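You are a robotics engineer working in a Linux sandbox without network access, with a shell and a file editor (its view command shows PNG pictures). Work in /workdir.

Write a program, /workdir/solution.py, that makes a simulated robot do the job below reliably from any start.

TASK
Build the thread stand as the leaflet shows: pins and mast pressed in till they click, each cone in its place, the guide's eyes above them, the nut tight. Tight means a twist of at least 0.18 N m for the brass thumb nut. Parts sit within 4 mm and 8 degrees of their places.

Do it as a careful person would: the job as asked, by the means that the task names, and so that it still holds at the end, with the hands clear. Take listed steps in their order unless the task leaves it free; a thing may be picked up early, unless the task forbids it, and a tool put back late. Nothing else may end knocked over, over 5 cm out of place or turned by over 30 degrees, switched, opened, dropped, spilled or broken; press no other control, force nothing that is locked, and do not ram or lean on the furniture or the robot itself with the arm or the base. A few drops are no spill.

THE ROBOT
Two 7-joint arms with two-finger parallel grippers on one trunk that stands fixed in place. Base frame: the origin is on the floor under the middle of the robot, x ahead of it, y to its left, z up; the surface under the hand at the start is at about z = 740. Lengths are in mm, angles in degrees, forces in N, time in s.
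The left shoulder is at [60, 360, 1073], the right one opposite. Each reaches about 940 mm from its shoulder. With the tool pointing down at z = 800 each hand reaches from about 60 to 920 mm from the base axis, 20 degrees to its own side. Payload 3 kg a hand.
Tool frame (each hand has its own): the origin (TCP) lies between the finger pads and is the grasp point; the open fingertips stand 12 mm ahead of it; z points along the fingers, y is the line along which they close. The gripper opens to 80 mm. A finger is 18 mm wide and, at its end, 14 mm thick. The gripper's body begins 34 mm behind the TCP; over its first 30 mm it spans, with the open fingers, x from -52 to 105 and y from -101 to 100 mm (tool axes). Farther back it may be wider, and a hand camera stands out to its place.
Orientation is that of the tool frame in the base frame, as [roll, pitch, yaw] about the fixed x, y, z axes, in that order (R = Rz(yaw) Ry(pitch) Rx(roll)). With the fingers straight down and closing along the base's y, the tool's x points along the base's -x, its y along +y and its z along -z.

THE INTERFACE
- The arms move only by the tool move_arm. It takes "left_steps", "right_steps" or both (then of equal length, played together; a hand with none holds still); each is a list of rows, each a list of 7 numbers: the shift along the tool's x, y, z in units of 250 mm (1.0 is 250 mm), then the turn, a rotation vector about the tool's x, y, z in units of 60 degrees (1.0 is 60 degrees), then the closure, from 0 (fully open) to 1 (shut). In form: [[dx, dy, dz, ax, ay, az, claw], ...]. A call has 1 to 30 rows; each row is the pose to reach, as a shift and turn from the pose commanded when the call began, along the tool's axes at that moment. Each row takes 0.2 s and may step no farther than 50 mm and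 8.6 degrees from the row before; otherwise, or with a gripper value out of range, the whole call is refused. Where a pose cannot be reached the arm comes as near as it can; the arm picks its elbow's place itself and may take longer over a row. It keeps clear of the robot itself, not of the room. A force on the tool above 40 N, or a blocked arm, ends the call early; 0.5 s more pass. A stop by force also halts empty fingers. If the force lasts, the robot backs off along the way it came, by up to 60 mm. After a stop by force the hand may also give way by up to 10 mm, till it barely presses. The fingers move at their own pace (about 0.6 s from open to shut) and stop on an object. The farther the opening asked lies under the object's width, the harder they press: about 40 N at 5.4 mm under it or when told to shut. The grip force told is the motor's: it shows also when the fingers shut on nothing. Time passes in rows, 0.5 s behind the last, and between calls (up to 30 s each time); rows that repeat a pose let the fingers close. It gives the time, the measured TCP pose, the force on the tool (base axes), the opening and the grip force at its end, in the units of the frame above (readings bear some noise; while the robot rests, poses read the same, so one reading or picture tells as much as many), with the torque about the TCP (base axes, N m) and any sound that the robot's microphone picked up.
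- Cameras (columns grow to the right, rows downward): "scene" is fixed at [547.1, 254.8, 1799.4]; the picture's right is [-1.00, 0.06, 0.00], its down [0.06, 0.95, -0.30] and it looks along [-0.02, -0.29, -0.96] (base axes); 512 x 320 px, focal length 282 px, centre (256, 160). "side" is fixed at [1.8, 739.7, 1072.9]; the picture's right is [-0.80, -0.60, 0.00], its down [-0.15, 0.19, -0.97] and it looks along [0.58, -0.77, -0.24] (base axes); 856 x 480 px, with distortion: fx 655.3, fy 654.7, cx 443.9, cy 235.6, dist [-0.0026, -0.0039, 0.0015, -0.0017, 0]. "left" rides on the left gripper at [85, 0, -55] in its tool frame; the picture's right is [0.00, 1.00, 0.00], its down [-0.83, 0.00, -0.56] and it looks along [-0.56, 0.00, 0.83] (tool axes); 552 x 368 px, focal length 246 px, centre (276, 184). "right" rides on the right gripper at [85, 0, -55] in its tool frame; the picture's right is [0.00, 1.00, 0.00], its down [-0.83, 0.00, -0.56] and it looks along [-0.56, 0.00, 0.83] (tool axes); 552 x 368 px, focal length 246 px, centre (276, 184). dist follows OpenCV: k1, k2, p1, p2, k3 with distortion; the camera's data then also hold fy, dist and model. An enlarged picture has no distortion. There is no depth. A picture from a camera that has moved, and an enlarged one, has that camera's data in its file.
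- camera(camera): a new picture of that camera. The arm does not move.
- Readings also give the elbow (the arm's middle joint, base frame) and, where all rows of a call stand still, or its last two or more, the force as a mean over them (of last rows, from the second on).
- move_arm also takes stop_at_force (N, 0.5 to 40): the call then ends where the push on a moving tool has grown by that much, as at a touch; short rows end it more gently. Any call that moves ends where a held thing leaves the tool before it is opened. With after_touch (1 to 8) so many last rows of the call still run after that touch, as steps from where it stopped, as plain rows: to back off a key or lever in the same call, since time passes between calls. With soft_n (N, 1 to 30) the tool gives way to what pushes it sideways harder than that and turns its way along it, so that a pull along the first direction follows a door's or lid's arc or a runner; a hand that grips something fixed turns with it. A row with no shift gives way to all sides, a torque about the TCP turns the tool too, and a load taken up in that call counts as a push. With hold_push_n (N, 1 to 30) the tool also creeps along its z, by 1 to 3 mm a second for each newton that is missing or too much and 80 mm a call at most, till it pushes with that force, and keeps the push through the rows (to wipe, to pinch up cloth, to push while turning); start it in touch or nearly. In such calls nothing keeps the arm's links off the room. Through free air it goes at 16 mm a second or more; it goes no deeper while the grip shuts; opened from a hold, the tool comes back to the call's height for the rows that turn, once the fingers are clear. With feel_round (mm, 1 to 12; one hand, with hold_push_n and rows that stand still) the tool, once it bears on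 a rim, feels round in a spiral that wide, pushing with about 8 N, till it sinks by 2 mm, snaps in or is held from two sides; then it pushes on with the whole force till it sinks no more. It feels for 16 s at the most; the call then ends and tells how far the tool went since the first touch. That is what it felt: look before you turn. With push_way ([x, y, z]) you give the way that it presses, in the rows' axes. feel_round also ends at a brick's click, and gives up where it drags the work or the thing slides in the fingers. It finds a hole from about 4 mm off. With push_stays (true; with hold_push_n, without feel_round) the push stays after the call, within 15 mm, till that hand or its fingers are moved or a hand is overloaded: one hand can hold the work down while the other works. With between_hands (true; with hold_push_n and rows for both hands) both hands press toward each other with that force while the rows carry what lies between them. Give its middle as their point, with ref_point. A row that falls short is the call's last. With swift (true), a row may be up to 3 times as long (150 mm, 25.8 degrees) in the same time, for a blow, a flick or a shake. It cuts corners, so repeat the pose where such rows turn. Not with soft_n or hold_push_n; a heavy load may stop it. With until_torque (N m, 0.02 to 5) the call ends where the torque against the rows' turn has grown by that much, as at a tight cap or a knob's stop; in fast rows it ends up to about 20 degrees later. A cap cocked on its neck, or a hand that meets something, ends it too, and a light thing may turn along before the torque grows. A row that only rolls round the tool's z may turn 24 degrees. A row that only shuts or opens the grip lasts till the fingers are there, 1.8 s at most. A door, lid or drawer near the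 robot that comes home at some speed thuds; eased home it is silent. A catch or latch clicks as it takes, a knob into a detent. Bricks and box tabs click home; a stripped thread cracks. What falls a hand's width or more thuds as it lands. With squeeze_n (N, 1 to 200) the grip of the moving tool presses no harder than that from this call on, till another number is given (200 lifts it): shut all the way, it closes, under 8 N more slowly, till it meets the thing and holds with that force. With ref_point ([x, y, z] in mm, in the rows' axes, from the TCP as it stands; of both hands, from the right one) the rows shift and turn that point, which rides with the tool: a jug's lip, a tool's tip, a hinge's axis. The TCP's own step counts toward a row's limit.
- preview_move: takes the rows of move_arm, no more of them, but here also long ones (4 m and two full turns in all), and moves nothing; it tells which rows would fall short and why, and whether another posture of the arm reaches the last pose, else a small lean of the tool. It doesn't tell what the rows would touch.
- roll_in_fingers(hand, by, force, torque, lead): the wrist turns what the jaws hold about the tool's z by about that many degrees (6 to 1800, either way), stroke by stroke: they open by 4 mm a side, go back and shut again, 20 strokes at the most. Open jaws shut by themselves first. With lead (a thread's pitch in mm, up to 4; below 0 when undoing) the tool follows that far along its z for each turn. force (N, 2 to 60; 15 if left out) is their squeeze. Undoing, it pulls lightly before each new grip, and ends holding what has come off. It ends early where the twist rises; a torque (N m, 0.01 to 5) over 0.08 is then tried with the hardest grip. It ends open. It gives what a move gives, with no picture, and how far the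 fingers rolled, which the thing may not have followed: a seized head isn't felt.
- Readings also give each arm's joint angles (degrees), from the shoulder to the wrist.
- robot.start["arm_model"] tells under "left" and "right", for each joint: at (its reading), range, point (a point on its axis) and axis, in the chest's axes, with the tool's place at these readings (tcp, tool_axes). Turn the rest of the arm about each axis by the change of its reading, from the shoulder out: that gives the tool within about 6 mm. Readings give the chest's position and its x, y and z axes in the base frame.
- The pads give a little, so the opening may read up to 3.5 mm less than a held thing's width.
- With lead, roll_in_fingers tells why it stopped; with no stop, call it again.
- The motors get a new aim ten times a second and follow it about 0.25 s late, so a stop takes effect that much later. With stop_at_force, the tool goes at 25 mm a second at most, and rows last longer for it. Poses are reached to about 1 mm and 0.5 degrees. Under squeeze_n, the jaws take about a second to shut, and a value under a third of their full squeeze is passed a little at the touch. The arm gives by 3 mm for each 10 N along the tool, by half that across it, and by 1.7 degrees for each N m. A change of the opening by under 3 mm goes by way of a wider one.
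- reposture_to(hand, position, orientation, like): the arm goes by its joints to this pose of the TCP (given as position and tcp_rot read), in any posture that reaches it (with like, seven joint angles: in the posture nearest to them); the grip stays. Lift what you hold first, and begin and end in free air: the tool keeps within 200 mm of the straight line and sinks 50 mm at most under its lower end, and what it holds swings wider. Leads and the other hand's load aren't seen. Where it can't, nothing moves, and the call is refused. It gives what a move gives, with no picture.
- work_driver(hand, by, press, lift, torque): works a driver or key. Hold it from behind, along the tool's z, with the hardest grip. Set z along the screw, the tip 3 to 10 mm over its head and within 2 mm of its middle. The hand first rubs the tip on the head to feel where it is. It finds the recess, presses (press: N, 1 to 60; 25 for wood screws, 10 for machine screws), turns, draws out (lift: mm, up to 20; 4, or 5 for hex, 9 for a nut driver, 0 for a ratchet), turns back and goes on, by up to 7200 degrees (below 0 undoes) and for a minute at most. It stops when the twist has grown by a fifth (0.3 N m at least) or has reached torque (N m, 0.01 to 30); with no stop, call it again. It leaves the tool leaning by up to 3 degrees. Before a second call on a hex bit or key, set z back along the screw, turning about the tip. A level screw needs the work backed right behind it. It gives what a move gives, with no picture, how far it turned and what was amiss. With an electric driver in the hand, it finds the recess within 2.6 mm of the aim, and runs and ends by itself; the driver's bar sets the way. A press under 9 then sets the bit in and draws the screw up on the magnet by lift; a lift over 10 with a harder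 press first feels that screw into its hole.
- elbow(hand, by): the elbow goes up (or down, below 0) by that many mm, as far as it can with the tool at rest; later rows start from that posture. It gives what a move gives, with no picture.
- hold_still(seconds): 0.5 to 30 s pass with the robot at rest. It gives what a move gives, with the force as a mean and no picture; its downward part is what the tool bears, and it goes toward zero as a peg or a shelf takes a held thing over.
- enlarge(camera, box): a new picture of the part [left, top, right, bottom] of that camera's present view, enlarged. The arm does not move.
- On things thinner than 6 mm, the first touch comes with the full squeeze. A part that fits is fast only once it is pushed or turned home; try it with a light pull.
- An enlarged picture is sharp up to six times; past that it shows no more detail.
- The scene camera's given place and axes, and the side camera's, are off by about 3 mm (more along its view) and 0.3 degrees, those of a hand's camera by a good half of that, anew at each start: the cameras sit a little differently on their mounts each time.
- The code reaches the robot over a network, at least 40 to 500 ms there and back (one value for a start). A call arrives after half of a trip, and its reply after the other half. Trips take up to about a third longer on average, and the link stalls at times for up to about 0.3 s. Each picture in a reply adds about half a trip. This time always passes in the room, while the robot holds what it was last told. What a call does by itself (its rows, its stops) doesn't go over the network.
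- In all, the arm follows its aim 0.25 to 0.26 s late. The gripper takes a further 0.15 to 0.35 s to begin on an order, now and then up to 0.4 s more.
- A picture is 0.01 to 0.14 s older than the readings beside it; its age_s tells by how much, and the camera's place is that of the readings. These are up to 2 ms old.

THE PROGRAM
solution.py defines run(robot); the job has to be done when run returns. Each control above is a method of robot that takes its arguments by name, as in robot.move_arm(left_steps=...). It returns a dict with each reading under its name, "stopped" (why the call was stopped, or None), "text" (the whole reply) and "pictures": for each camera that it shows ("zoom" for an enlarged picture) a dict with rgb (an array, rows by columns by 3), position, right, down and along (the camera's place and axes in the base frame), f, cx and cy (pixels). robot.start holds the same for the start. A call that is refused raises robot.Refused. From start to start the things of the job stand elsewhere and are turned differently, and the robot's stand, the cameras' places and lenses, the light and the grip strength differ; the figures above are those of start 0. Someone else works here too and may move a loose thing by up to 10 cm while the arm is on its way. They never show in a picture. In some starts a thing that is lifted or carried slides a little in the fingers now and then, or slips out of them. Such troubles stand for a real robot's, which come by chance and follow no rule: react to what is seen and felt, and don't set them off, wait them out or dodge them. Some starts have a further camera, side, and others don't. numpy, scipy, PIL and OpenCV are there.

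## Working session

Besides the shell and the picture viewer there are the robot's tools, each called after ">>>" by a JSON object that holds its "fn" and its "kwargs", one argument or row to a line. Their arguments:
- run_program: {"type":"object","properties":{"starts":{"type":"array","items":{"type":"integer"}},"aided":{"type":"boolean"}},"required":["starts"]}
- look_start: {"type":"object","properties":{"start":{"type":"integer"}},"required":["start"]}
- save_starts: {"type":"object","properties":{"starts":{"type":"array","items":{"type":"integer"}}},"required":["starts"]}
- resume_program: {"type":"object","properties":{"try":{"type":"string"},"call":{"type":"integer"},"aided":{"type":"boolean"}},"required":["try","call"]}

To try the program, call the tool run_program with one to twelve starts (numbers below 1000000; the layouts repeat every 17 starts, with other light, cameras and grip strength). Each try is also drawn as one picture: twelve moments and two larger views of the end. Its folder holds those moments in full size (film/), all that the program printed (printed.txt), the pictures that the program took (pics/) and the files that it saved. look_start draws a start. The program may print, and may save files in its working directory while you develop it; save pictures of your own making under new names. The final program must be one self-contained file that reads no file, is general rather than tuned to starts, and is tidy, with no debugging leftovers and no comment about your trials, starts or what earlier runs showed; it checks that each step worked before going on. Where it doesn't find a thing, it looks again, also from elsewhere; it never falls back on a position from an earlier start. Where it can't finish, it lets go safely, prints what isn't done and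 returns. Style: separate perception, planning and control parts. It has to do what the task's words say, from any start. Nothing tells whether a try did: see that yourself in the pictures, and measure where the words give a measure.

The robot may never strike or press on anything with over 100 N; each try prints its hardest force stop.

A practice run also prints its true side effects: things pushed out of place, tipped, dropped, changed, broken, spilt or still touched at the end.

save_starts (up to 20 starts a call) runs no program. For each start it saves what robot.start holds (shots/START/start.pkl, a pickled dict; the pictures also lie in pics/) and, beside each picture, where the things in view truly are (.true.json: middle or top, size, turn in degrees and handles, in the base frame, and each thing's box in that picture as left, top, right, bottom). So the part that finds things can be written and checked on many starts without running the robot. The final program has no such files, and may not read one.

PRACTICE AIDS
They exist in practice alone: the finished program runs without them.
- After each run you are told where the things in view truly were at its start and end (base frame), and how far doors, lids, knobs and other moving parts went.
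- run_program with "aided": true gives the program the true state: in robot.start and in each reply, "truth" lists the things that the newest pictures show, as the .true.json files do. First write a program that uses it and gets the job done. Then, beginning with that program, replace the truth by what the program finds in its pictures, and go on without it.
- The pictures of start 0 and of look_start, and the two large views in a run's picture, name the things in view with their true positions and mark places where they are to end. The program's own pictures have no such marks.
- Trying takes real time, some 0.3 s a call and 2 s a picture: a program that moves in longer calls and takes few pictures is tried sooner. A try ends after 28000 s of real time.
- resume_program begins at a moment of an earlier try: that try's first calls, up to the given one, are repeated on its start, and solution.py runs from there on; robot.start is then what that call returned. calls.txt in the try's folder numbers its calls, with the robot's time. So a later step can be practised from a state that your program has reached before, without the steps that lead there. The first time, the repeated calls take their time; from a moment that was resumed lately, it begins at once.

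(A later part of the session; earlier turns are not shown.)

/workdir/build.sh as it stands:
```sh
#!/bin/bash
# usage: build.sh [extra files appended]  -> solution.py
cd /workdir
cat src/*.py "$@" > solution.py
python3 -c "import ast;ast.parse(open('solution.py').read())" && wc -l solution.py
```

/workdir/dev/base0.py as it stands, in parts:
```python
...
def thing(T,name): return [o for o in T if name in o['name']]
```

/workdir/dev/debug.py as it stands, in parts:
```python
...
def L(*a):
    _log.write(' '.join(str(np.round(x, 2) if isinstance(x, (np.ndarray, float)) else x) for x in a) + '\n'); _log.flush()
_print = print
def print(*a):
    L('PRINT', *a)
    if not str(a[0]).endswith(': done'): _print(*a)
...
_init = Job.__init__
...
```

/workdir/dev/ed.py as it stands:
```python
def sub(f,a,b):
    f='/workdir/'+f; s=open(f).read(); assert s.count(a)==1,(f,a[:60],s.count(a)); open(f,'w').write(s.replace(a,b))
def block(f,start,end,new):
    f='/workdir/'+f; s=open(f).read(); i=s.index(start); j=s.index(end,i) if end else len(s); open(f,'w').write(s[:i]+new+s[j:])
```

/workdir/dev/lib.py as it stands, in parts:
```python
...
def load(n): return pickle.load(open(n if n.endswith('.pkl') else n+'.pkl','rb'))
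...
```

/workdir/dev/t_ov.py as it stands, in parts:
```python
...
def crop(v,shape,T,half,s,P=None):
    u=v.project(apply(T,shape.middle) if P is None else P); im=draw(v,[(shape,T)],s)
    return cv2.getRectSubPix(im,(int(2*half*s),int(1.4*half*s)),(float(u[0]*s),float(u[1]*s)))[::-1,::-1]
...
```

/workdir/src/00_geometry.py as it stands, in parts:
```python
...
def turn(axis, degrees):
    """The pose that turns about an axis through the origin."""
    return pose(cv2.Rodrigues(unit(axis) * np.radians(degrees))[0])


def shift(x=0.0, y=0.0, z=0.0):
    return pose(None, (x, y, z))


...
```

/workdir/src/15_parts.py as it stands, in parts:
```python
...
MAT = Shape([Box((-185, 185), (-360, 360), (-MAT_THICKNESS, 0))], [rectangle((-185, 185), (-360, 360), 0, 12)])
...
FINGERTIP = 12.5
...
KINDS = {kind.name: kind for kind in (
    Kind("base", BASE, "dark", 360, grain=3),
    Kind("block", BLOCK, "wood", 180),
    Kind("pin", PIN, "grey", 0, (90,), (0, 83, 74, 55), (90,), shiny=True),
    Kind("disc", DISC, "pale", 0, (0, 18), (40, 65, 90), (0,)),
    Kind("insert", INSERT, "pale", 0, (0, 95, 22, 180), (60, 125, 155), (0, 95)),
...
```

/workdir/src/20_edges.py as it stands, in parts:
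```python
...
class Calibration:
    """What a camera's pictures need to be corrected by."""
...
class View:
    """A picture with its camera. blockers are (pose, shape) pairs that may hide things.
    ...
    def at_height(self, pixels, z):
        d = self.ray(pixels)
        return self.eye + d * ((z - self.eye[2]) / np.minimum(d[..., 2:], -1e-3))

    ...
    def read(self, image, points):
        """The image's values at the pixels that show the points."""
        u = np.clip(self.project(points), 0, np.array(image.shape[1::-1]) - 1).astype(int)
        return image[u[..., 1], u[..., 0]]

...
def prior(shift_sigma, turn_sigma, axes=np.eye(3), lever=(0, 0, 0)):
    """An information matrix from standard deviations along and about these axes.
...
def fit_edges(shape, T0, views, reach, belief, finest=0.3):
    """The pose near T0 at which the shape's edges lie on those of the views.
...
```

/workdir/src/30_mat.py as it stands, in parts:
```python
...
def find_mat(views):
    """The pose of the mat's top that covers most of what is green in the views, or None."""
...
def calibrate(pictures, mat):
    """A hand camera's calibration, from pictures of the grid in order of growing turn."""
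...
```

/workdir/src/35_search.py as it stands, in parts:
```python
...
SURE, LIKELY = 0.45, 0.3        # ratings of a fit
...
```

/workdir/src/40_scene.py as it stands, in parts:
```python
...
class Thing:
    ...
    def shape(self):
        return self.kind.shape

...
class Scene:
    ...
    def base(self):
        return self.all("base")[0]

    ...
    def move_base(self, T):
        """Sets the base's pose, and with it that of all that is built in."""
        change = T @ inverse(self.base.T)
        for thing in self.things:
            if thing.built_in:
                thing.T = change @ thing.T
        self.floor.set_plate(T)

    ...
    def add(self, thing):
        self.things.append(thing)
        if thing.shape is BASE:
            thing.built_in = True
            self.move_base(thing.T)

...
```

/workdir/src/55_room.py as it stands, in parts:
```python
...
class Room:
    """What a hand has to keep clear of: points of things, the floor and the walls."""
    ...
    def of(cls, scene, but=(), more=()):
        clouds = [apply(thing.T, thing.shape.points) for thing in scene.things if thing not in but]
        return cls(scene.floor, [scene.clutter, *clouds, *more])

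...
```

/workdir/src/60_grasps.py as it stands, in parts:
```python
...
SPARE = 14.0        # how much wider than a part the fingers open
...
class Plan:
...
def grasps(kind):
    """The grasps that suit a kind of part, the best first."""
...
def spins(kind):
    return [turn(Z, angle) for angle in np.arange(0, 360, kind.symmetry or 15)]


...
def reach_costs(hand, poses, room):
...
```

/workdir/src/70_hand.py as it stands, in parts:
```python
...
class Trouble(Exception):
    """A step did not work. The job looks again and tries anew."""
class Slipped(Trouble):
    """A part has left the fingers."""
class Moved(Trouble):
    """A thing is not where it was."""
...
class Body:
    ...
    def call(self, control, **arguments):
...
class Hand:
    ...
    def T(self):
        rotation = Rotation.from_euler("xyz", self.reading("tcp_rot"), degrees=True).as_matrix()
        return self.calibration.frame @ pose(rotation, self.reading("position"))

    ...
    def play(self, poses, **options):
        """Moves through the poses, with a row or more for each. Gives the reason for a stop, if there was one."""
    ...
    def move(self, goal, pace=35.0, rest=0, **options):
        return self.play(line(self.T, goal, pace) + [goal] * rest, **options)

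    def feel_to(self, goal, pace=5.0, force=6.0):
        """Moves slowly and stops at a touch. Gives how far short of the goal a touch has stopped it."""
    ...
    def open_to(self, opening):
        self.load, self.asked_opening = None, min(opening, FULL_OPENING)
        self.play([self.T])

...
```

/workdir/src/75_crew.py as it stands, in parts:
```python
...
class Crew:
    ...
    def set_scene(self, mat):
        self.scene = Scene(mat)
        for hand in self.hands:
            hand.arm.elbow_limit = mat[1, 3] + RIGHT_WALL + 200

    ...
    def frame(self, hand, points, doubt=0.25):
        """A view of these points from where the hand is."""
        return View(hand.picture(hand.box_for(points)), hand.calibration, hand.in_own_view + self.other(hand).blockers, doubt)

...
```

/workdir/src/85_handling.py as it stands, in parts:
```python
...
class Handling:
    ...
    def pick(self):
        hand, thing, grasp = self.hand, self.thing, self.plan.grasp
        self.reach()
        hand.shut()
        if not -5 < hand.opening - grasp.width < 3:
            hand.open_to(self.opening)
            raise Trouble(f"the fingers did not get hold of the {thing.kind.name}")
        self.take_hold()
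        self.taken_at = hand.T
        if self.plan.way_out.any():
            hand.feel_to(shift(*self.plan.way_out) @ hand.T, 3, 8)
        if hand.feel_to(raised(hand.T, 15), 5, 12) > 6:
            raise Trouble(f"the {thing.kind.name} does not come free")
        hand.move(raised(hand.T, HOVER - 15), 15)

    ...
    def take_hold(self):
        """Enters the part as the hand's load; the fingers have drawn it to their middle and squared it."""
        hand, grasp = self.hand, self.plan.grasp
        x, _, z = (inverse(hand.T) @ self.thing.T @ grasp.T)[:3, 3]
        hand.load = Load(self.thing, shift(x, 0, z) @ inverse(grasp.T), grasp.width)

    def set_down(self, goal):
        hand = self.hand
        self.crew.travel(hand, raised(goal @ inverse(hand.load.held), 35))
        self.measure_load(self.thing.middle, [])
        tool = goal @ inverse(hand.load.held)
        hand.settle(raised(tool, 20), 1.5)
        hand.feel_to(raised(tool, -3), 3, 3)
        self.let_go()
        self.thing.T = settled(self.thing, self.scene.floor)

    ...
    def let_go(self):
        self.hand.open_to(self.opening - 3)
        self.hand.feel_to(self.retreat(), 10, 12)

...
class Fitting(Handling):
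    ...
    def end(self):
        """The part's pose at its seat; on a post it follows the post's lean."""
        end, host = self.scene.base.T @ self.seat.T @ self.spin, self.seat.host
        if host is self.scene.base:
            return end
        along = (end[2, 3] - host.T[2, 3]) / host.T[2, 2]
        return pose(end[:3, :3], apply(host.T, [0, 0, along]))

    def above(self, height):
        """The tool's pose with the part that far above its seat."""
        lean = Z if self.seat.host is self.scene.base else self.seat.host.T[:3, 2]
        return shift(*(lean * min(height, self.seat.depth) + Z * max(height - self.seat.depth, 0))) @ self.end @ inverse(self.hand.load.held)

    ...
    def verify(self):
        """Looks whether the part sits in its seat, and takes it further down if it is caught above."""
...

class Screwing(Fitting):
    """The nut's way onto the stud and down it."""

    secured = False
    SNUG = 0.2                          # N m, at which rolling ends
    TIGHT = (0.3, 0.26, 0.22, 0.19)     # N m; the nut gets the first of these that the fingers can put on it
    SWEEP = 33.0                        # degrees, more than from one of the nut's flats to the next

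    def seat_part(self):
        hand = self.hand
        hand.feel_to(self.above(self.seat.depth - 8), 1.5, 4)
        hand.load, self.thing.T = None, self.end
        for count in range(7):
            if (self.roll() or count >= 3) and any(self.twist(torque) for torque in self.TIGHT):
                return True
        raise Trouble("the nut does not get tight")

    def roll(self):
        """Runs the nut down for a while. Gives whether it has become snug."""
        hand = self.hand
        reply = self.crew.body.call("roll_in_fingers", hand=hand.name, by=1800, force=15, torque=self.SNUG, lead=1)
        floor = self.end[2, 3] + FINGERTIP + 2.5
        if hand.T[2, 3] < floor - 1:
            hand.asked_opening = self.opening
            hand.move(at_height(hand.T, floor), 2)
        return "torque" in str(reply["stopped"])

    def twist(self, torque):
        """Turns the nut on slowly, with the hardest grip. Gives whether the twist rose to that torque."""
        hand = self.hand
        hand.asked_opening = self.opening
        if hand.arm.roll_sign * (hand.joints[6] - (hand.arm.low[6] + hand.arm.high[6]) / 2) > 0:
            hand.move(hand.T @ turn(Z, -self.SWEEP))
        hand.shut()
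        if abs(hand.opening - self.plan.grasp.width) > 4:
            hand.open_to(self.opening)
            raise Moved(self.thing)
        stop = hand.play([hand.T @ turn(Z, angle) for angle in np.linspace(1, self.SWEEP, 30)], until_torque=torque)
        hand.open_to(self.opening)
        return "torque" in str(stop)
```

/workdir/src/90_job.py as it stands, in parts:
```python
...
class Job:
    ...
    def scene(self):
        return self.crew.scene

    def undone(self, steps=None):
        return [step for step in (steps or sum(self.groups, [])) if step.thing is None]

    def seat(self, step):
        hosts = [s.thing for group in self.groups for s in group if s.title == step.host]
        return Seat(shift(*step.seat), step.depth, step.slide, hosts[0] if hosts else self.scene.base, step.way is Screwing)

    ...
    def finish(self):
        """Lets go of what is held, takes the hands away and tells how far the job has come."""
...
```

View /workdir/runs/040_start215/film.png

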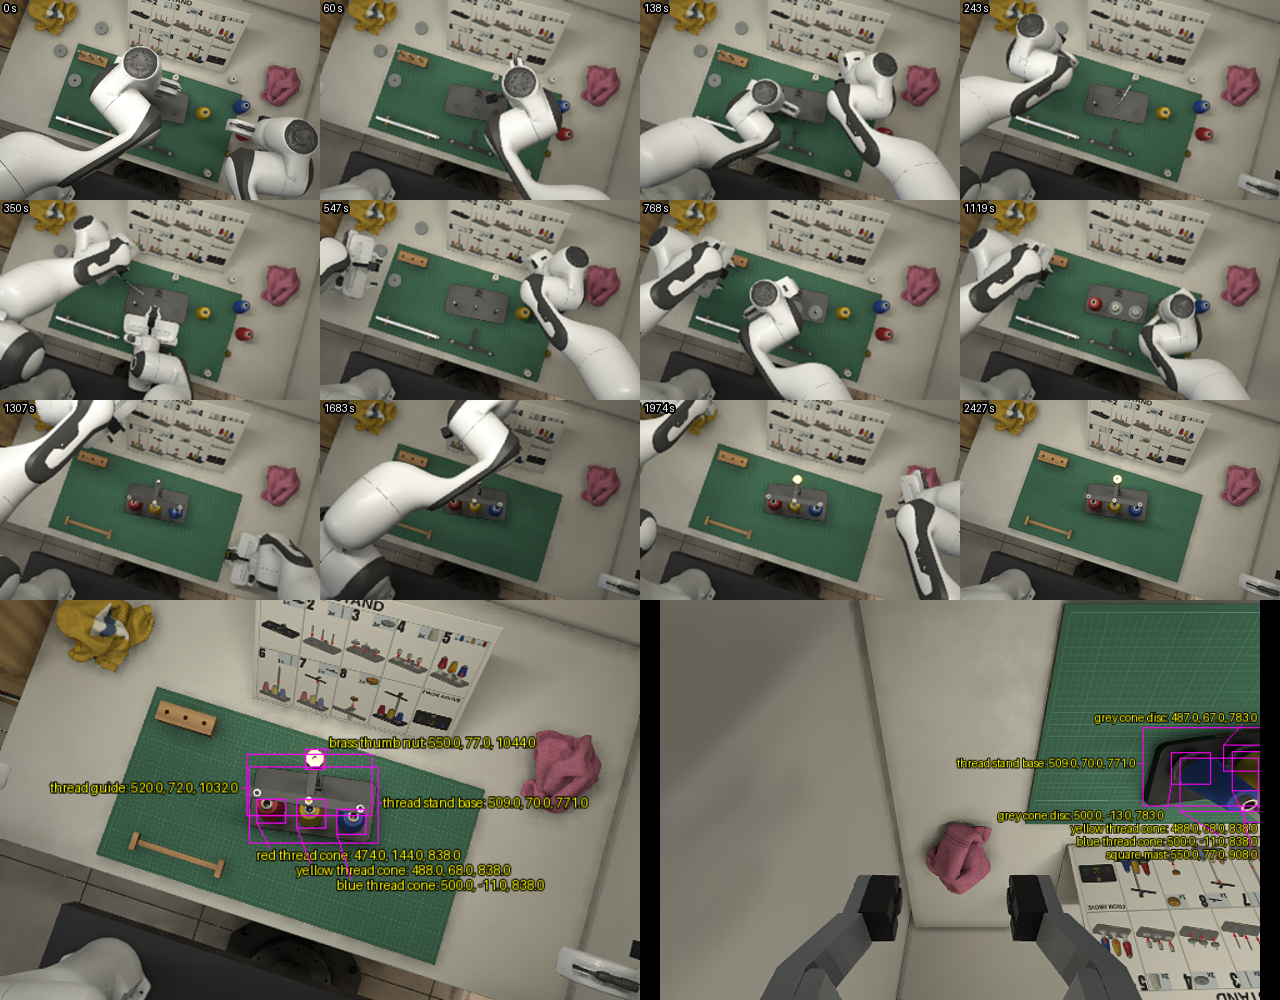

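```bash
cd /workdir && sed -n 655,700p runs/040_start215/calls.txt | tr '\n' ';'; echo; for s in 211 212 213; do grep -a -A14 "roll_in" runs/040_start$s/calls.txt | tr '\n' ';' | sed 's/move_arm/mv/g; s/roll_in_fingers/ROLL/g'; echo; done; ls runs/040_start215/pics | sed -n '230,275p' | grep png | tr '\n' ' '; cat src/70_hand.py
```

```text
655 1300.2 s move_arm;656 1302.5 s move_arm;657 1303.5 s move_arm;658 1304.6 s move_arm;659 1305.6 s move_arm;660 1307.3 s move_arm;661 1308.5 s move_arm;662 1309.7 s move_arm;663 1311.8 s move_arm;664 1313.0 s reposture_to;665 1318.0 s move_arm;666 1319.3 s reposture_to;667 1319.4 s enlarge;668 1320.0 s enlarge;669 1321.1 s move_arm;670 1322.1 s move_arm;671 1322.2 s enlarge;672 1322.7 s enlarge;673 1324.5 s move_arm;674 1325.5 s move_arm;675 1326.7 s move_arm;676 1327.7 s move_arm;677 1329.2 s move_arm;678 1330.3 s move_arm;679 1393.5 s roll_in_fingers;680 1458.1 s roll_in_fingers;681 1515.8 s roll_in_fingers;682 1517.8 s roll_in_fingers;683 1518.7 s move_arm;684 1520.1 s move_arm;685 1522.3 s move_arm;686 1523.1 s move_arm;687 1527.9 s move_arm;688 1531.6 s move_arm;689 1531.7 s enlarge;690 1535.3 s move_arm;691 1535.4 s enlarge;692 1539.0 s move_arm;693 1539.1 s enlarge;694 1550.8 s move_arm;695 1550.9 s enlarge;696 1553.2 s move_arm;697 1553.3 s enlarge;698 1555.6 s move_arm;699 1555.7 s enlarge;700 1558.3 s move_arm;
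474 1032.4 s ROLL;475 1098.5 s ROLL;476 1150.2 s ROLL;477 1151.9 s mv;478 1153.4 s mv;479 1154.7 s mv;480 1156.0 s mv;481 1157.4 s mv;482 1159.9 s mv;483 1160.1 s enlarge;484 1160.4 s enlarge;485 1165.1 s mv;486 1168.0 s mv;487 1169.3 s reposture_to;488 1171.2 s mv;
569 1194.8 s ROLL;570 1259.5 s ROLL;571 1319.6 s ROLL;572 1321.0 s mv;573 1322.2 s mv;574 1323.5 s mv;575 1325.0 s mv;576 1327.4 s mv;577 1327.6 s enlarge;578 1327.8 s enlarge;579 1332.9 s mv;580 1337.0 s mv;
502 1173.9 s ROLL;503 1237.3 s ROLL;504 1282.5 s ROLL;505 1284.4 s mv;506 1285.9 s mv;507 1289.9 s mv;508 1291.5 s mv;509 1293.1 s mv;510 1295.8 s mv;511 1296.2 s enlarge;512 1296.8 s enlarge;513 1302.1 s mv;514 1306.1 s mv;
117_zoom.png 120_zoom.png 123_zoom.png 127_zoom.png 131_zoom.png 143_zoom.png 145_zoom.png 148_zoom.png 151_zoom.png 153_zoom.png 155_zoom.png 164_zoom.png 167_zoom.png 171_zoom.png 173_zoom.png 184_zoom.png 188_zoom.png 204_zoom.png 206_zoom.png 208_zoom.png 209_zoom.png 212_zoom.png 214_zoom.png 

# ======================================================================================
# Control: the hands
# ======================================================================================


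class Trouble(Exception):
    """A step did not work. The job looks again and tries anew."""


class Slipped(Trouble):
    """A part has left the fingers."""


class Moved(Trouble):
    """A thing is not where it was."""

    def __init__(self, thing):
        super().__init__(f"the {thing.kind.name} is not where it was")
        self.thing = thing


class Unseen(Moved):
    """A part was let go at its seat, but the pictures do not show it there."""


class Lost(Exception):
    """A thing is nowhere to be found."""


class Body:
    """The robot and its latest readings."""

    def __init__(self, robot):
        self.robot, self.readings = robot, dict(robot.start)
        self.sounds = ""

    def call(self, control, **arguments):
        try:
            reply = getattr(self.robot, control)(**arguments)
        except self.robot.Refused as refusal:
            raise Trouble(f"{control} was refused: {refusal}") from refusal
        self.readings.update(reply)
        self.sounds += str(reply.get("heard") or "")
        return reply


class Hand:
    def __init__(self, body, name):
        self.body, self.name = body, name
        self.side = 1 if name == "left" else -1
        start = body.robot.start
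        self.arm = Arm(start["arm_model"][name], pose(np.array(start["chest axes"]).T, start["chest position"]))
        self.calibration = Calibration()
        self.asked_opening = FULL_OPENING
        self.load = None

    def reading(self, key):
        return np.array(self.body.readings[f"{self.name}_{key}"], float)

    @property
    def T(self):
        rotation = Rotation.from_euler("xyz", self.reading("tcp_rot"), degrees=True).as_matrix()
        return self.calibration.frame @ pose(rotation, self.reading("position"))

    @property
    def joints(self):
        return self.reading("joint angles")

    @property
    def opening(self):
        return float(self.reading("opening"))

    @property
    def cloud(self):
        return arm_cloud(self.arm, self.joints, self.T, self.opening)

    @property
    def in_own_view(self):
        return [(self.T, fingers(round(self.opening)))]

    @property
    def blockers(self):
        return [(self.T, PALM)] + self.in_own_view

    def rows(self, poses):
        back, claw = inverse(self.T), 1 - self.asked_opening / FULL_OPENING
        return [np.r_[(back @ T)[:3, 3] / 250, turn_vector(back @ T) / 60, claw].tolist() for T in poses]

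    def play(self, poses, **options):
        """Moves through the poses, with a row or more for each. Gives the reason for a stop, if there was one."""
        poses, stop = list(poses), None
        while poses and not stop:
            poses = [T for A, B in zip([self.T] + poses, poses) for T in line(A, B, 47)]
            count = len(poses) if len(poses) <= 30 else 24
            stop = self.body.call("move_arm", **{f"{self.name}_steps": self.rows(poses[:count])}, **options)["stopped"]
            poses = poses[count:]
            self.check_load()
        return stop

    def cruise(self, route):
        """Goes along a route. Where rows would let the elbow or the wrist stray from it, the arm goes by its joints."""
        poses, postures, stop = route.poses, route.postures, None
        while poses and not stop:
            free = self.arm.follow(self.joints, poses, steered=False)
            drift = self.arm.elbows(free) - self.arm.elbows(postures)
            astray = (np.linalg.norm(drift, axis=1) > np.where(drift[:, 1] < 0, 28, 50)) | (np.abs(free - postures).max(1) > 25)
            count = int(np.r_[astray, True].argmax())
            if count > 1 or count == len(poses):
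                stop = self.play(poses[:count] + poses[count - 1:count])
            if count < len(poses) and not stop:
                stop = self.take_posture(poses[count], postures[count])
            poses, postures = poses[count + 1:], postures[count + 1:]
        return stop

    def take_posture(self, T, posture):
        T = inverse(self.calibration.frame) @ T
        angles = Rotation.from_matrix(T[:3, :3]).as_euler("xyz", degrees=True)
        try:
            reply = self.body.call("reposture_to", hand=self.name, position=T[:3, 3].tolist(), orientation=angles.tolist(), like=posture.tolist())
        except Trouble as refusal:
            return str(refusal)
        self.check_load()
        return reply["stopped"]

    def check_load(self):
        if self.load:
            self.load.thing.T = self.T @ self.load.held
            if self.opening < 0.7 * self.load.width - 2:
                name, self.load = self.load.thing.kind.name, None
                raise Slipped(f"the {name} slipped out of the fingers")

    def move(self, goal, pace=35.0, rest=0, **options):
        return self.play(line(self.T, goal, pace) + [goal] * rest, **options)

    def feel_to(self, goal, pace=5.0, force=6.0):
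        """Moves slowly and stops at a touch. Gives how far short of the goal a touch has stopped it."""
        for _ in range(2):
            before = self.reading("force")
            if not self.move(goal, pace, stop_at_force=force):
                return 0.0
            if norm(self.reading("force") - before) > 2:
                break
        return gap(self.T, goal)[0]

    def settle(self, goal, within=0.7):
        """Corrects what the arm has missed of a pose."""
        for _ in range(3):
            distance, angle = gap(self.T, goal)
            if distance < within and angle < 0.7:
                return
            self.move(between(self.T, goal, 1.0 if distance > 2 else 0.7), 8, rest=1)

    def open_to(self, opening):
        self.load, self.asked_opening = None, min(opening, FULL_OPENING)
        self.play([self.T])

    def shut(self):
        self.asked_opening = 0.0
        self.play([self.T])

    def picture(self, box):
        return self.body.call("enlarge", camera=self.name, box=[float(b) for b in box])["pictures"]["zoom"]

    def box_for(self, points):
        """The part of this hand's picture that shows the points."""
        size = np.array([552.0, 368.0])
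        q = apply(inverse(self.T @ CAMERA), points)
        u = np.clip(size / 2 + 246 * q[:, :2] / np.maximum(q[:, 2:], 20), 0, size)
        reach = np.clip(0.56 * (np.ptp(u, axis=0) / size).max(), 1 / 12, 0.499) * size
        middle = np.clip((u.min(0) + u.max(0)) / 2, reach, size - reach)
        return [*(middle - reach), *(middle + reach)]
```

```bash
cd /workdir && ls runs/040_start215/film runs/040_start215/pics | grep -E "png" | head -20 | tr '\n' ' '; python3 - <<'EOF'
import cv2,glob,numpy as np
fs=sorted(glob.glob('/workdir/runs/040_start215/film/*.png')); print(len(fs),[f.split('/')[-1] for f in fs]); im=[cv2.imread(f) for f in fs]; print(im[0].shape)
h,w=im[0].shape[:2]; crop=lambda i: cv2.resize(i[int(.3*h):int(.7*h),int(.35*w):int(.65*w)],(420,350),interpolation=cv2.INTER_CUBIC)
cv2.imwrite('/workdir/pics/t215.png',np.vstack([np.hstack([crop(im[k]) for k in r]) for r in ((3,5,8),(9,10,11))]))
EOF
ls runs/040_start215/pics | grep -E "^(6[6-9][0-9]).*png" | tr '\n' ' '
```

```text
00_0s.png 01_60s.png 02_138s.png 03_243s.png 04_350s.png 05_547s.png 06_768s.png 07_1119s.png 08_1307s.png 09_1683s.png 10_1974s.png 11_2427s.png 000_left.png 000_right.png 000_scene.png 000_side.png 008_zoom.png 010_zoom.png 013_zoom.png 015_zoom.png 12 ['00_0s.png', '01_60s.png', '02_138s.png', '03_243s.png', '04_350s.png', '05_547s.png', '06_768s.png', '07_1119s.png', '08_1307s.png', '09_1683s.png', '10_1974s.png', '11_2427s.png']
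(400, 640, 3)
663_zoom.png 673_zoom.png 675_zoom.png 676_zoom.png 679_zoom.png 688_zoom.png 689_zoom.png 693_zoom.png 694_zoom.png 
```

View /workdir/pics/t215.png

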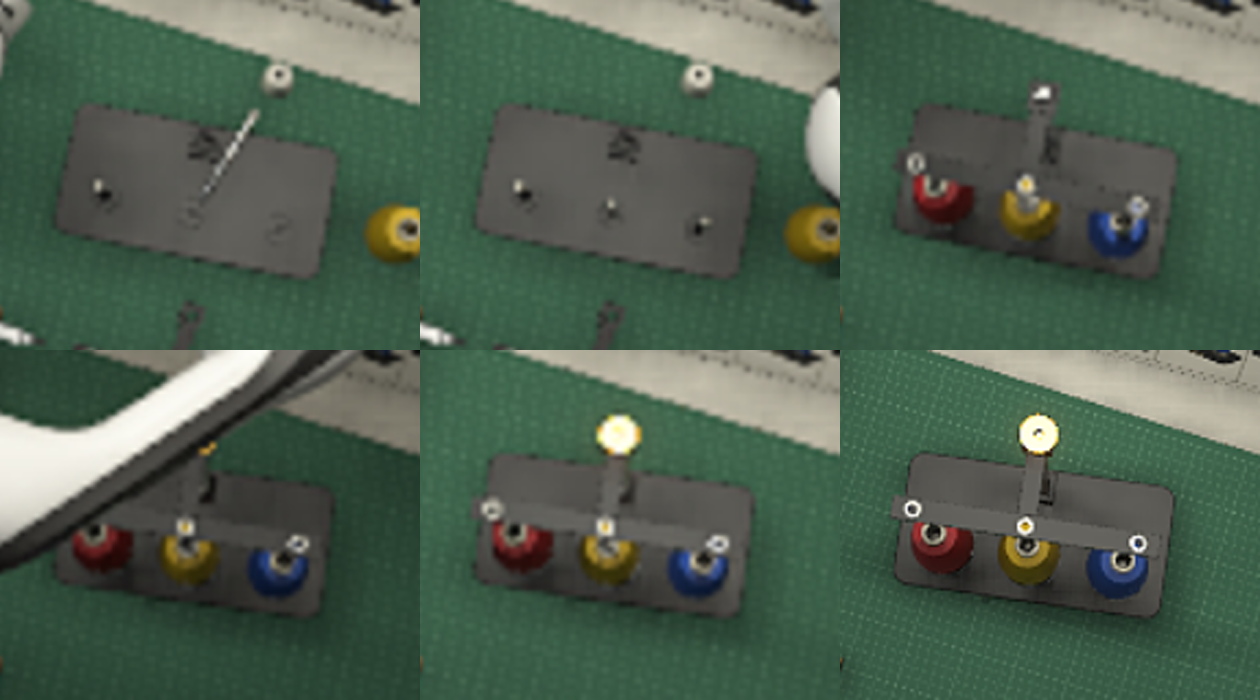

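```bash
cd /workdir && grep -a -h " roll " runs/03[3589]_*/log.txt | sed -E "s/\{[^}]*\}//; s/ +/ /g" | cut -c1-215 | head -48; grep -a -h " roll " runs/*/log.txt | sed -E "s/.* ey -?[0-9]+ //; s/[0-9]+/N/g" | sort | uniq -c | cut -c1-260; grep -n "def overview" -A22 src/75_crew.py; cat runs/040_start215/pics/008_zoom.json; ls runs/040_start215/pics | grep -E "zoom.png" | sort -n | head -20 | tr '\n' ' '
```

```text
 c470 t1049 r roll 0 [664.4, 0.9, 1057.6] F [0.1, -0.5, 0.1] op 42.8 g0 ey -243 fingers rolled: 970.0 | strokes: 6
 c471 t1114 r roll 0 [664.5, -0.2, 1053.9] F [0.3, -0.6, -0.2] op 42.2 g0 ey -246 fingers rolled: 900.0 | strokes: 6
 c472 t1153 r roll 0 [664.7, 0.2, 1052.4] F [0.1, 0.3, 0.3] op 42.0 g0 ey -260 the twist at the wrist rose to the torque asked for fingers rolled: 315.0 | strokes: 4
 c605 t1242 r roll 0 [614.0, 65.1, 1056.0] F [0.3, -0.1, -0.2] op 41.7 g0 ey -222 fingers rolled: 970.0 | strokes: 6
 c606 t1306 r roll 0 [614.2, 64.0, 1053.2] F [-1.0, -0.8, 0.2] op 41.7 g0 ey -230 fingers rolled: 890.0 | strokes: 6
 c607 t1379 r roll 0 [614.0, 64.2, 1052.5] F [0.3, -0.1, -0.7] op 41.8 g0 ey -280 the twist at the wrist rose to the torque asked for fingers rolled: 499.0 | strokes: 8
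 c477 t1106 r roll 0 [613.8, 130.0, 1055.2] F [-0.1, 0.7, 0.8] op 42.7 g0 ey -193 fingers rolled: 960.0 | strokes: 6
 c478 t1170 r roll 0 [614.2, 129.4, 1053.0] F [0.3, -0.1, 0.1] op 41.9 g0 ey -187 fingers rolled: 900.0 | strokes: 6
 c479 t1248 r roll 0 [614.1, 130.1, 1052.2] F [0.4, -0.4, 0.1] op 41.9 g0 ey -236 the twist at the wrist rose to the torque asked for fingers rolled: 429.0 | strokes: 9
 c464 t1002 r roll 0 [527.7, -17.2, 1056.8] F [0.5, -0.1, -0.1] op 42.7 g0 ey -294 fingers rolled: 1000.0 | strokes: 7
 c465 t1065 r roll 0 [527.3, -17.2, 1054.6] F [0.4, -0.6, -0.7] op 41.8 g0 ey -293 fingers rolled: 900.0 | strokes: 6
 c466 t1101 r roll 0 [527.6, -17.4, 1053.7] F [0.7, 0.2, -0.5] op 42.3 g0 ey -296 the twist at the wrist rose to the torque asked for fingers rolled: 286.0 | strokes: 4
 c503 t1041 r roll 0 [614.4, 100.0, 1057.3] F [-0.2, 0.0, 0.5] op 42.8 g0 ey -205 fingers rolled: 960.0 | strokes: 6
 c504 t1107 r roll 0 [614.5, 99.9, 1054.1] F [0.2, -0.3, 0.2] op 41.7 g0 ey -205 fingers rolled: 900.0 | strokes: 6
 c505 t1189 r roll 0 [614.3, 100.2, 1051.8] F [-0.4, -0.1, -0.1] op 42.0 g0 ey -246 fingers rolled: 724.0 | strokes: 8
 c506 t1263 r roll 0 [614.9, 99.9, 1051.5] F [-0.3, 0.6, 0.9] op 41.9 g0 ey -245 fingers rolled: 366.0 | strokes: 9
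 c785 t1783 r roll 0 [665.0, -0.4, 1057.7] F [0.4, -0.5, 0.4] op 42.9 g0 ey -244 fingers rolled: 970.0 | strokes: 6
 c786 t1846 r roll 0 [665.2, -0.3, 1054.7] F [1.2, -0.6, -0.5] op 41.7 g0 ey -243 fingers rolled: 900.0 | strokes: 6
 c787 t1892 r roll 0 [665.2, -0.2, 1054.4] F [0.9, 0.7, 1.5] op 41.4 g0 ey -265 the twist at the wrist rose to the torque asked for fingers rolled: 286.0 | strokes: 5
 c472 t1063 l roll 0 [614.7, -49.8, 1055.2] F [-0.4, 0.1, -0.5] op 42.0 g0 ey 288 fingers rolled: 1140.0 | strokes: 7
 c473 t1127 l roll 0 [615.5, -50.1, 1052.3] F [-0.8, 0.5, -0.1] op 42.0 g0 ey 294 fingers rolled: 900.0 | strokes: 6
 c474 t1153 l roll 0 [615.4, -49.3, 1052.0] F [-0.1, 0.5, -0.3] op 42.2 g0 ey 270 the twist at the wrist rose to the torque asked for fingers rolled: 135.0 | strokes: 3
 c550 t1131 r roll 0 [564.0, 74.0, 1061.3] F [-0.1, -0.3, -0.3] op 43.1 g0 ey -239 fingers rolled: 970.0 | strokes: 6
 c551 t1194 r roll 0 [563.9, 73.6, 1060.1] F [-0.1, 0.3, -0.4] op 42.8 g0 ey -242 fingers rolled: 890.0 | strokes: 6
 c552 t1257 r roll 0 [564.2, 73.8, 1060.1] F [0.6, 0.4, -0.5] op 41.9 g0 ey -240 fingers rolled: 479.0 | strokes: 7
 c553 t1290 r roll 0 [564.5, 74.3, 1060.1] F [0.0, -1.1, 0.0] op 41.9 g0 ey -254 the twist at the wrist rose to the torque asked for fingers rolled: 61.0 | strokes: 4
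 c496 t1162 r roll 0 [550.0, -21.6, 1056.4] F [1.1, -0.5, -0.5] op 41.8 g0 ey -293 fingers rolled: 960.0 | strokes: 6
 c497 t1226 r roll 0 [550.2, -22.3, 1052.8] F [-0.4, -0.1, 0.3] op 41.8 g0 ey -292 fingers rolled: 900.0 | strokes: 6
 c498 t1276 r roll 0 [549.9, -22.5, 1052.4] F [1.0, -0.3, -0.7] op 42.4 g0 ey -299 the twist at the wrist rose to the torque asked for fingers rolled: 368.0 | strokes: 6
 c525 t1072 r roll 0 [506.1, 122.6, 1057.7] F [0.0, 0.0, -0.9] op 42.6 g0 ey -236 fingers rolled: 950.0 | strokes: 6
 c526 t1136 r roll 0 [506.7, 122.3, 1054.4] F [-0.1, 0.2, -0.2] op 41.6 g0 ey -235 fingers rolled: 900.0 | strokes: 6
 c527 t1203 r roll 0 [506.3, 122.8, 1052.1] F [0.7, -0.5, -1.1] op 41.7 g0 ey -254 fingers rolled: 579.0 | strokes: 7
 c528 t1245 r roll 0 [506.4, 122.7, 1051.6] F [0.0, -0.3, -0.3] op 42.3 g0 ey -249 the twist at the wrist rose to the torque asked for fingers rolled: 305.0 | strokes: 6
 c1383 t3485 r roll 0 [565.2, 100.2, 1058.3] F [-0.3, 0.6, -0.2] op 42.6 g0 ey -217 fingers rolled: 990.0 | strokes: 7
 c1384 t3550 r roll 0 [565.4, 100.6, 1055.0] F [0.2, -1.0, -0.9] op 42.6 g0 ey -219 fingers rolled: 900.0 | strokes: 6
 c1385 t3608 r roll 0 [565.3, 100.1, 1054.2] F [-0.5, 0.3, -0.7] op 43.1 g0 ey -248 the twist at the wrist rose to the torque asked for fingers rolled: 441.0 | strokes: 6
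 c587 t1158 r roll 0 [615.0, 0.6, 1056.9] F [0.2, 0.4, -1.0] op 41.8 g0 ey -262 fingers rolled: 960.0 | strokes: 6
 c588 t1224 r roll 0 [614.6, 0.8, 1054.0] F [-0.1, -0.3, -0.3] op 41.7 g0 ey -263 fingers rolled: 900.0 | strokes: 6
 c589 t1262 r roll 0 [615.2, 0.6, 1053.0] F [-0.4, 0.8, -0.6] op 42.0 g0 ey -272 the twist at the wrist rose to the torque asked for fingers rolled: 313.0 | strokes: 4
     57  fingers rolled: N.N | strokes: N
     21 the twist at the wrist rose to the torque asked for fingers rolled: N.N | strokes: N
98:    def overview(self, hand, looks=OVERVIEW):
99-        """Pictures of the hand's side of the table."""
100-        self.park(self.other(hand))
101-        middle, side = self.scene.floor.mat[:3, 3], hand.side
102-        return self.tour(hand, [(middle + [x, side * y, 0], side * azimuth, *rest) for (x, y), azimuth, *rest in looks])
103-
104-    def watch(self, hand, target, subjects, eyes, half, **options):
105-        """A view of the target that the free hand takes from a good place."""
106-        other = self.other(hand)
107-        blockers = self.scene.blockers() + other.blockers
108-        room = Room.of(self.scene, more=[other.cloud + height * Z for height in (-100, -50, 0, 50)])
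109-        for goal in viewpoints(hand.arm, hand.T, target, subjects, blockers, room, eyes, **options)[:4]:
110-            if not self.arrived(hand, goal):
111-                way = self.route(hand, goal)
112-                if way.clearance < 15 or hand.cruise(way) or gap(hand.T, goal)[0] > 40:
113-                    continue
114-            return self.frame(hand, around(target, half), doubt=1.2)
115-        return None
116-
117-    def nearest_first(self, place):
118-        return sorted(self.hands, key=lambda hand: -hand.side * place[1])
119-
120-    def look_closely(self, thing):
{"position": [413.7, 151.6, 1131.4], "right": [-0.0011, 1.0, -0.0016], "down": [0.9995, 0.0012, 0.0324], "along": [0.0324, -0.0016, -0.9995], "f": 369.3, "cx": 276.0, "cy": 276.0, "age_s": 0.093}008_zoom.png 010_zoom.png 013_zoom.png 015_zoom.png 017_zoom.png 020_zoom.png 022_zoom.png 025_zoom.png 027_zoom.png 034_zoom.png 036_zoom.png 038_zoom.png 041_zoom.png 043_zoom.png 045_zoom.png 048_zoom.png 051_zoom.png 053_zoom.png 056_zoom.png 070_zoom.png 
```

```bash
cd /workdir && export OMP_NUM_THREADS=1 OPENBLAS_NUM_THREADS=1 && python3 - <<'EOF'
exec(open('dev/ed.py').read())
block('src/85_handling.py','class Screwing(Fitting):','    def twist(self, torque):','''class Screwing(Fitting):
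    """The nut's way onto the stud and down it."""

    secured = False
    SNUG = 0.2                          # N m, at which rolling ends
    TIGHT = (0.3, 0.26, 0.22, 0.19)     # N m; the nut gets the first of these that the fingers can put on it
    SWEEP = 33.0                        # degrees, more than from one of the nut's flats to the next
    HEADROOM = 5.5                      # of the fingertips over the guide when a roll begins; they sink with the nut

    def seat_part(self):
        hand = self.hand
        if self.height > self.seat.depth - 8:
            hand.feel_to(self.above(self.seat.depth - 8), 1.5, 4)
        hand.load, hand.asked_opening, self.thing.T = None, self.opening, self.end
        for count in range(7):
            if (self.roll() or count >= 3) and any(self.twist(torque) for torque in self.TIGHT):
                return True
        raise Trouble("the nut does not get tight")

    def roll(self):
        """Runs the nut down for a while. Gives whether it has become snug."""
        hand, lowest = self.hand, self.end[2, 3] + FINGERTIP + self.HEADROOM
        if hand.T[2, 3] < lowest - 0.7:
            hand.move(at_height(hand.T, lowest), 2)
        stop = self.crew.body.call("roll_in_fingers", hand=hand.name, by=1800, force=15, torque=self.SNUG, lead=1)["stopped"]
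        if stop and "torque" not in stop:
            raise Slipped(f"the nut's rolling was stopped ({stop})")
        return bool(stop)

    def look_at_seat(self):
        """The nut also shows where the stand is now."""
        found = super().look_at_seat()
        if found.rating >= LIKELY:
            self.scene.move_base(shift(*(found.T - self.end)[:2, 3]) @ self.scene.base.T)
        return found

''')
sub('src/85_handling.py','''        hand = self.hand
        hand.asked_opening = self.opening
        if hand.arm.roll_sign''','''        hand = self.hand
        if hand.arm.roll_sign''')
sub('src/85_handling.py','''            hand.open_to(self.opening)
            raise Moved(self.thing)
        stop = hand.play(''','''            raise Slipped("the nut has left the fingers")
        stop = hand.play(''')
sub('src/85_handling.py','''        self.take_hold()
        self.secured |= self.seat_part()
        self.let_go()
''','''        self.take_hold()
        with contextlib.suppress(Slipped):
            self.secured |= self.seat_part()
        self.let_go()
''')
EOF
cat > /tmp/cal215.py <<'EOF'
exec(open('/workdir/dev/lib.py').read())
d='/workdir/runs/040_start215/pics/'
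def pic(f):
    p=json.load(open(f[:-4]+'.json')); p['rgb']=cv2.imread(f)[...,::-1].copy(); return p
fs=sorted(glob.glob(d+'*_zoom.png'),key=lambda f:int(f.split('/')[-1].split('_')[0]))[:18]
P={'left':[pic(f) for f in fs[:9]],'right':[pic(f) for f in fs[9:]]}
mat=find_mat([View(pic(d+f'000_{n}.png')) for n in ('scene','left','right')])
views=[View(p) for h in P for p in P[h]]
mat=fit_edges(MAT,mat,views,25,prior([30,30,.1],[.01,.01,4]),finest=2.5).T
C={h:calibrate(P[h],mat) for h in P}
views=[View(p,C[h]) for h in P for p in P[h]]
mat=fit_edges(MAT,mat,views,4,prior([5,5,.01],[.01,.01,1]),finest=1.5).T
print(mat[:3,3],[C[h].frame[:3,3] for h in P],[C[h].mount[:3,3] for h in P])
pickle.dump(dict(mat=mat,cal={h:vars(C[h]) for h in P}),open('/workdir/data/cal215.pkl','wb'))
EOF
python3 /tmp/cal215.py
cat > dev/x_nut.py <<'EOF'


RESUME = None
def run(robot):
    L('START', robot.start['text'][-900:]); _print(robot.start['stopped'], robot.start['right_position'], robot.start['right_opening'], robot.start['right_force'])
    job = Job.__new__(Job); _init(job, robot); s = pickle.load(open('/workdir/data/cal215.pkl', 'rb'))
    crew = job.crew; crew.set_scene(s['mat']); sc = crew.scene
    for h in crew.hands: h.calibration = Calibration(**s['cal'][h.name])
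    B = shift(504, 66, 749) @ turn(Z, -83); sc.add(Thing(KINDS['base'], B))
    for step in job.undone()[:-1]:
        step.thing = Thing(KINDS[step.kind], B @ shift(*step.seat), built_in=True); sc.add(step.thing)
    step = job.undone()[0]; seat = job.seat(step); nut = Thing(KINDS['nut'], B @ seat.T); sc.add(nut); hand = crew.hands[1]
    g = grasps(nut.kind)[0]
    ends = [B @ seat.T @ x for x in spins(nut.kind)]; goal = ends[int(np.argmin(reach_costs(hand, [e @ g.T for e in ends], Room.of(sc, but=[nut, seat.host]))))]
    w = Screwing(crew, Plan(nut, hand, g, g.width + SPARE, goal, np.zeros(3), goal, seat)); nut.T = w.end; L('END', w.end[:3, 3])
    try:
        w.let_go(); w.verify(); _print('verified', w.secured, w.end[:3, 3].round(1))
    except Exception: _print(traceback.format_exc()[-500:])
    job.finish()
EOF
./build.sh dev/debug.py dev/x_nut.py
```

```text
[462.4  100.48 749.04] [array([ 0. ,  0. , -0.3]), array([ 0.  ,  0.  , -1.08])] [array([-1.01, -0.02,  2.13]), array([ 2.17, -0.9 , -2.16])]
2911 solution.py
```

>>> {"fn": "resume_program", "kwargs": {
  "try": "040_start215",
  "call": 681,
  "aided": true
}}

```text
start 215: the program ran to its end; ended at 1565 s after 21 calls; force stops 1, the hardest at 43 N; side effects: none; picture: runs/041_start215/film.png
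truly, at the start (base frame, mm): thread stand base middle [504.0, 66.0, 771.0], turned -83.0 degrees; grey cone disc middle [594.0, 523.0, 744.0], turned -22.0 degrees; white cone insert middle [693.0, -200.0, 759.0], turned -30.0 degrees; red thread cone middle [493.0, -300.0, 791.0], turned 167.0 degrees; grey cone disc middle [740.0, 390.0, 744.0], turned 123.0 degrees; white cone insert middle [627.0, 25.0, 768.0], turned -25.0 degrees; yellow thread cone middle [521.0, -121.0, 800.0], turned -11.0 degrees; grey cone disc middle [493.0, 418.0, 753.0], turned -147.0 degrees; white cone insert middle [303.0, -207.0, 768.0], turned 142.0 degrees; blue thread cone middle [592.0, -258.0, 800.0], turned -73.0 degrees; thread guide middle [362.0, 35.0, 754.0], turned -90.0 degrees; steel spool pin middle [598.0, 410.0, 804.0], turned -90.0 degrees; steel spool pin middle [598.0, 370.0, 804.0], turned -90.0 degrees; steel spool pin middle [598.0, 330.0, 804.0], turned -90.0 degrees; square mast middle [328.0, 294.0, 769.0], turned 112.0 degrees; brass thumb nut middle [398.0, -267.0, 752.0], turned 111.0 degrees
truly, at the end (base frame, mm): thread stand base middle [509.0, 70.0, 771.0], turned -80.0 degrees; grey cone disc middle [500.0, -13.0, 783.0], turned 24.0 degrees; white cone insert middle [488.0, 67.0, 806.0], turned 24.0 degrees; red thread cone middle [474.0, 144.0, 838.0], turned 161.0 degrees; grey cone disc middle [487.0, 67.0, 783.0], turned 55.0 degrees; white cone insert middle [473.0, 144.0, 806.0], turned -2.0 degrees; yellow thread cone middle [488.0, 68.0, 838.0], turned -17.0 degrees; grey cone disc middle [473.0, 144.0, 783.0], turned 159.0 degrees; white cone insert middle [499.0, -13.0, 806.0], turned 135.0 degrees; blue thread cone middle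 [500.0, -11.0, 838.0], turned -19.0 degrees; thread guide middle [520.0, 72.0, 1032.0], turned -81.0 degrees; steel spool pin middle [499.0, -13.0, 817.0], turned 53.0 degrees; steel spool pin middle [488.0, 67.0, 817.0], turned -134.0 degrees; steel spool pin middle [473.0, 145.0, 818.0], turned -170.0 degrees; square mast middle [550.0, 77.0, 908.0], turned 99.0 degrees; brass thumb nut middle [550.0, 77.0, 1044.0], turned 123.0 degrees
the grip shut on nothing [547.1, 68.8, 1063.7] 0.0 [0.2, 0.7, -0.8]
verified True [ 549.    75.1 1037. ]
Not done: nut.
```

```bash
cd /workdir && cut -c1-250 runs/041_start215/log.txt
```

```text
START time: 1515.8
left_position: [643.1, 239.2, 1066.4]
left_tcp_rot: [-179.7, 27.7, 60.3]
left_force: [0.8, 0.4, -0.6]
left_mean force: [0.02, -0.01, -0.09]
left_moment: [0.0, -0.03, -0.01]
left_opening: 39.8
left_finger_force: 0.0
left_joint angles: [-0.2, 15.6, 4.8, 98.9, 23.9, 79.4, -122.6]
left_elbow: [223.0, 354.5, 1356.1]
right_position: [547.1, 68.8, 1063.7]
right_tcp_rot: [-177.1, 2.4, -54.6]
right_force: [0.2, 0.7, -0.8]
right_mean force: [-0.07, -0.23, 0.35]
right_moment: [0.0, 0.02, 0.02]
right_opening: 0.0
right_finger_force: 11.5
right_joint angles: [15.4, 18.0, 28.6, 99.0, -7.4, 62.1, -79.4]
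right_elbow: [206.0, -278.0, 1351.1]
chest position: [0.2, -0.3, 1073.1]
chest axes: [[1.0, 0.0, 0.0], [0.0, 1.0, 0.0], [0.0, 0.0, 1.0]]
stops so far: 1, the hardest at 43 N
fingers rolled: 540.0
strokes: 4
stopped: the grip shut on nothing
END [ 545.69   71.12 1037.  ]
  c1 t1517 r move 1  [547.1, 68.8, 1063.7] F [-0.2, -0.5, -0.5] op 39.0 g0 ey -278  
  c2 t1520 r move 5 {'stop_at_force': 12} [547.3, 70.0, 1108.6] F [0.1, -0.4, 0.3] op 39.0 g0 ey -280  
f001 seat nut r 0.58 seen 1.00 at [ 548.45   74.2  1036.99] d [ 2.81  3.03 -0.01] [0.4 0.4 0. ] sd [1.  1.1 1. ] tilt 0.6 ERR [-1.5 -2.9 -0. ] tilt 0
  c5 t1524 r move 15  [548.3, 72.4, 1108.4] F [-0.2, -0.3, -0.1] op 39.0 g0 ey -260  
  c6 t1527 r move 11 {'stop_at_force': 6.0} [548.7, 74.7, 1053.6] F [1.1, 0.0, 0.3] op 39.0 g0 ey -259  
  c7 t1528 r move 1  [548.4, 75.0, 1053.6] F [-0.6, 1.8, -0.1] op 27.1 g37 ey -259  
  c8 t1529 r move 2  [547.7, 75.2, 1056.2] F [-0.5, -0.4, -0.3] op 42.1 g0 ey -258  
  c9 t1543 r roll 0 {'by': 1800, 'force': 15, 'torque': 0.2, 'lead': 1} [548.0, 75.7, 1056.1] F [0.0, 0.4, -0.8] op 43.0 g0 ey -254 the twist at the wrist rose to the torque asked for fingers rolled: 17.0 | strokes: 2
  c10 t1545 r move 5  [548.1, 75.6, 1056.4] F [-0.6, -0.8, -0.9] op 43.0 g0 ey -258  
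  c11 t1546 r move 1  [548.7, 75.2, 1056.4] F [1.1, -1.1, 0.3] op 26.3 g36 ey -258  
  c12 t1549 r move 30 {'until_torque': 0.3} [548.7, 75.3, 1056.4] F [0.6, 0.4, -0.4] op 26.3 g37 ey -262 stopped in row 5 (right hand): the torque grew by the amount asked; the commanded pose is now the measured one 
  c13 t1550 r move 1  [548.8, 75.3, 1056.3] F [1.4, 0.5, 0.4] op 42.6 g0 ey -262  
  c14 t1551 r move 1  [548.8, 75.3, 1056.4] F [-0.2, 0.3, 0.2] op 38.4 g0 ey -262  
  c15 t1554 r move 5 {'stop_at_force': 12} [549.0, 73.5, 1100.4] F [0.0, -0.5, -0.2] op 38.4 g0 ey -263  
f002 seat nut r 0.59 seen 1.00 at [ 549.01   75.07 1036.8 ] d [ 0.55  0.82 -0.2 ] [ 0.4 -0.1 -0. ] sd [1.  1.1 1. ] tilt 0.4 ERR [-1.  -2.  -0.2] tilt 0
  c18 t1560 l move 22  [380.1, 539.0, 1120.1] F [-0.2, -0.1, 0.2] op 79.4 g0 ey 317  
  c19 t1563 r move 11  [423.8, -281.6, 1119.2] F [0.4, -0.6, 0.4] op 38.4 g0 ey -369  
  c20 t1564 r repo 0  [408.3, -320.9, 1117.3] F [-0.6, 0.0, -0.1] op 38.4 g0 ey -335  
  c21 t1565 r move 3  [379.9, -398.2, 1120.7] F [-1.0, -1.2, 0.1] op 38.4 g0 ey -324  
PRINT Not done: nut.
```

```bash
cd /workdir && export OMP_NUM_THREADS=1 OPENBLAS_NUM_THREADS=1 && python3 - <<'EOF'
exec(open('dev/ed.py').read())
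sub('src/85_handling.py','''        if stop and "torque" not in stop:
            raise Slipped(f"the nut's rolling was stopped ({stop})")
''','''        if stop and "twist" not in stop:
            raise Slipped("the nut has left the fingers")
''')
EOF
sed -n '/^class Screwing/,$p' src/85_handling.py; ./build.sh && cp -r src backup/src_042; grep -c -E "pickle|_log" solution.py
```

```text
class Screwing(Fitting):
    """The nut's way onto the stud and down it."""

    secured = False
    SNUG = 0.2                          # N m, at which rolling ends
    TIGHT = (0.3, 0.26, 0.22, 0.19)     # N m; the nut gets the first of these that the fingers can put on it
    SWEEP = 33.0                        # degrees, more than from one of the nut's flats to the next
    HEADROOM = 5.5                      # of the fingertips over the guide when a roll begins; they sink with the nut

    def seat_part(self):
        hand = self.hand
        if self.height > self.seat.depth - 8:
            hand.feel_to(self.above(self.seat.depth - 8), 1.5, 4)
        hand.load, hand.asked_opening, self.thing.T = None, self.opening, self.end
        for count in range(7):
            if (self.roll() or count >= 3) and any(self.twist(torque) for torque in self.TIGHT):
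                return True
        raise Trouble("the nut does not get tight")

    def roll(self):
        """Runs the nut down for a while. Gives whether it has become snug."""
        hand, lowest = self.hand, self.end[2, 3] + FINGERTIP + self.HEADROOM
        if hand.T[2, 3] < lowest - 0.7:
            hand.move(at_height(hand.T, lowest), 2)
        stop = self.crew.body.call("roll_in_fingers", hand=hand.name, by=1800, force=15, torque=self.SNUG, lead=1)["stopped"]
        if stop and "twist" not in stop:
            raise Slipped("the nut has left the fingers")
        return bool(stop)

    def look_at_seat(self):
        """The nut also shows where the stand is now."""
        found = super().look_at_seat()
        if found.rating >= LIKELY:
            self.scene.move_base(shift(*(found.T - self.end)[:2, 3]) @ self.scene.base.T)
        return found

    def twist(self, torque):
        """Turns the nut on slowly, with the hardest grip. Gives whether the twist rose to that torque."""
        hand = self.hand
        if hand.arm.roll_sign * (hand.joints[6] - (hand.arm.low[6] + hand.arm.high[6]) / 2) > 0:
            hand.move(hand.T @ turn(Z, -self.SWEEP))
        hand.shut()
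        if abs(hand.opening - self.plan.grasp.width) > 4:
            raise Slipped("the nut has left the fingers")
        stop = hand.play([hand.T @ turn(Z, angle) for angle in np.linspace(1, self.SWEEP, 30)], until_torque=torque)
        hand.open_to(self.opening)
        return "torque" in str(stop)
2779 solution.py
0
```

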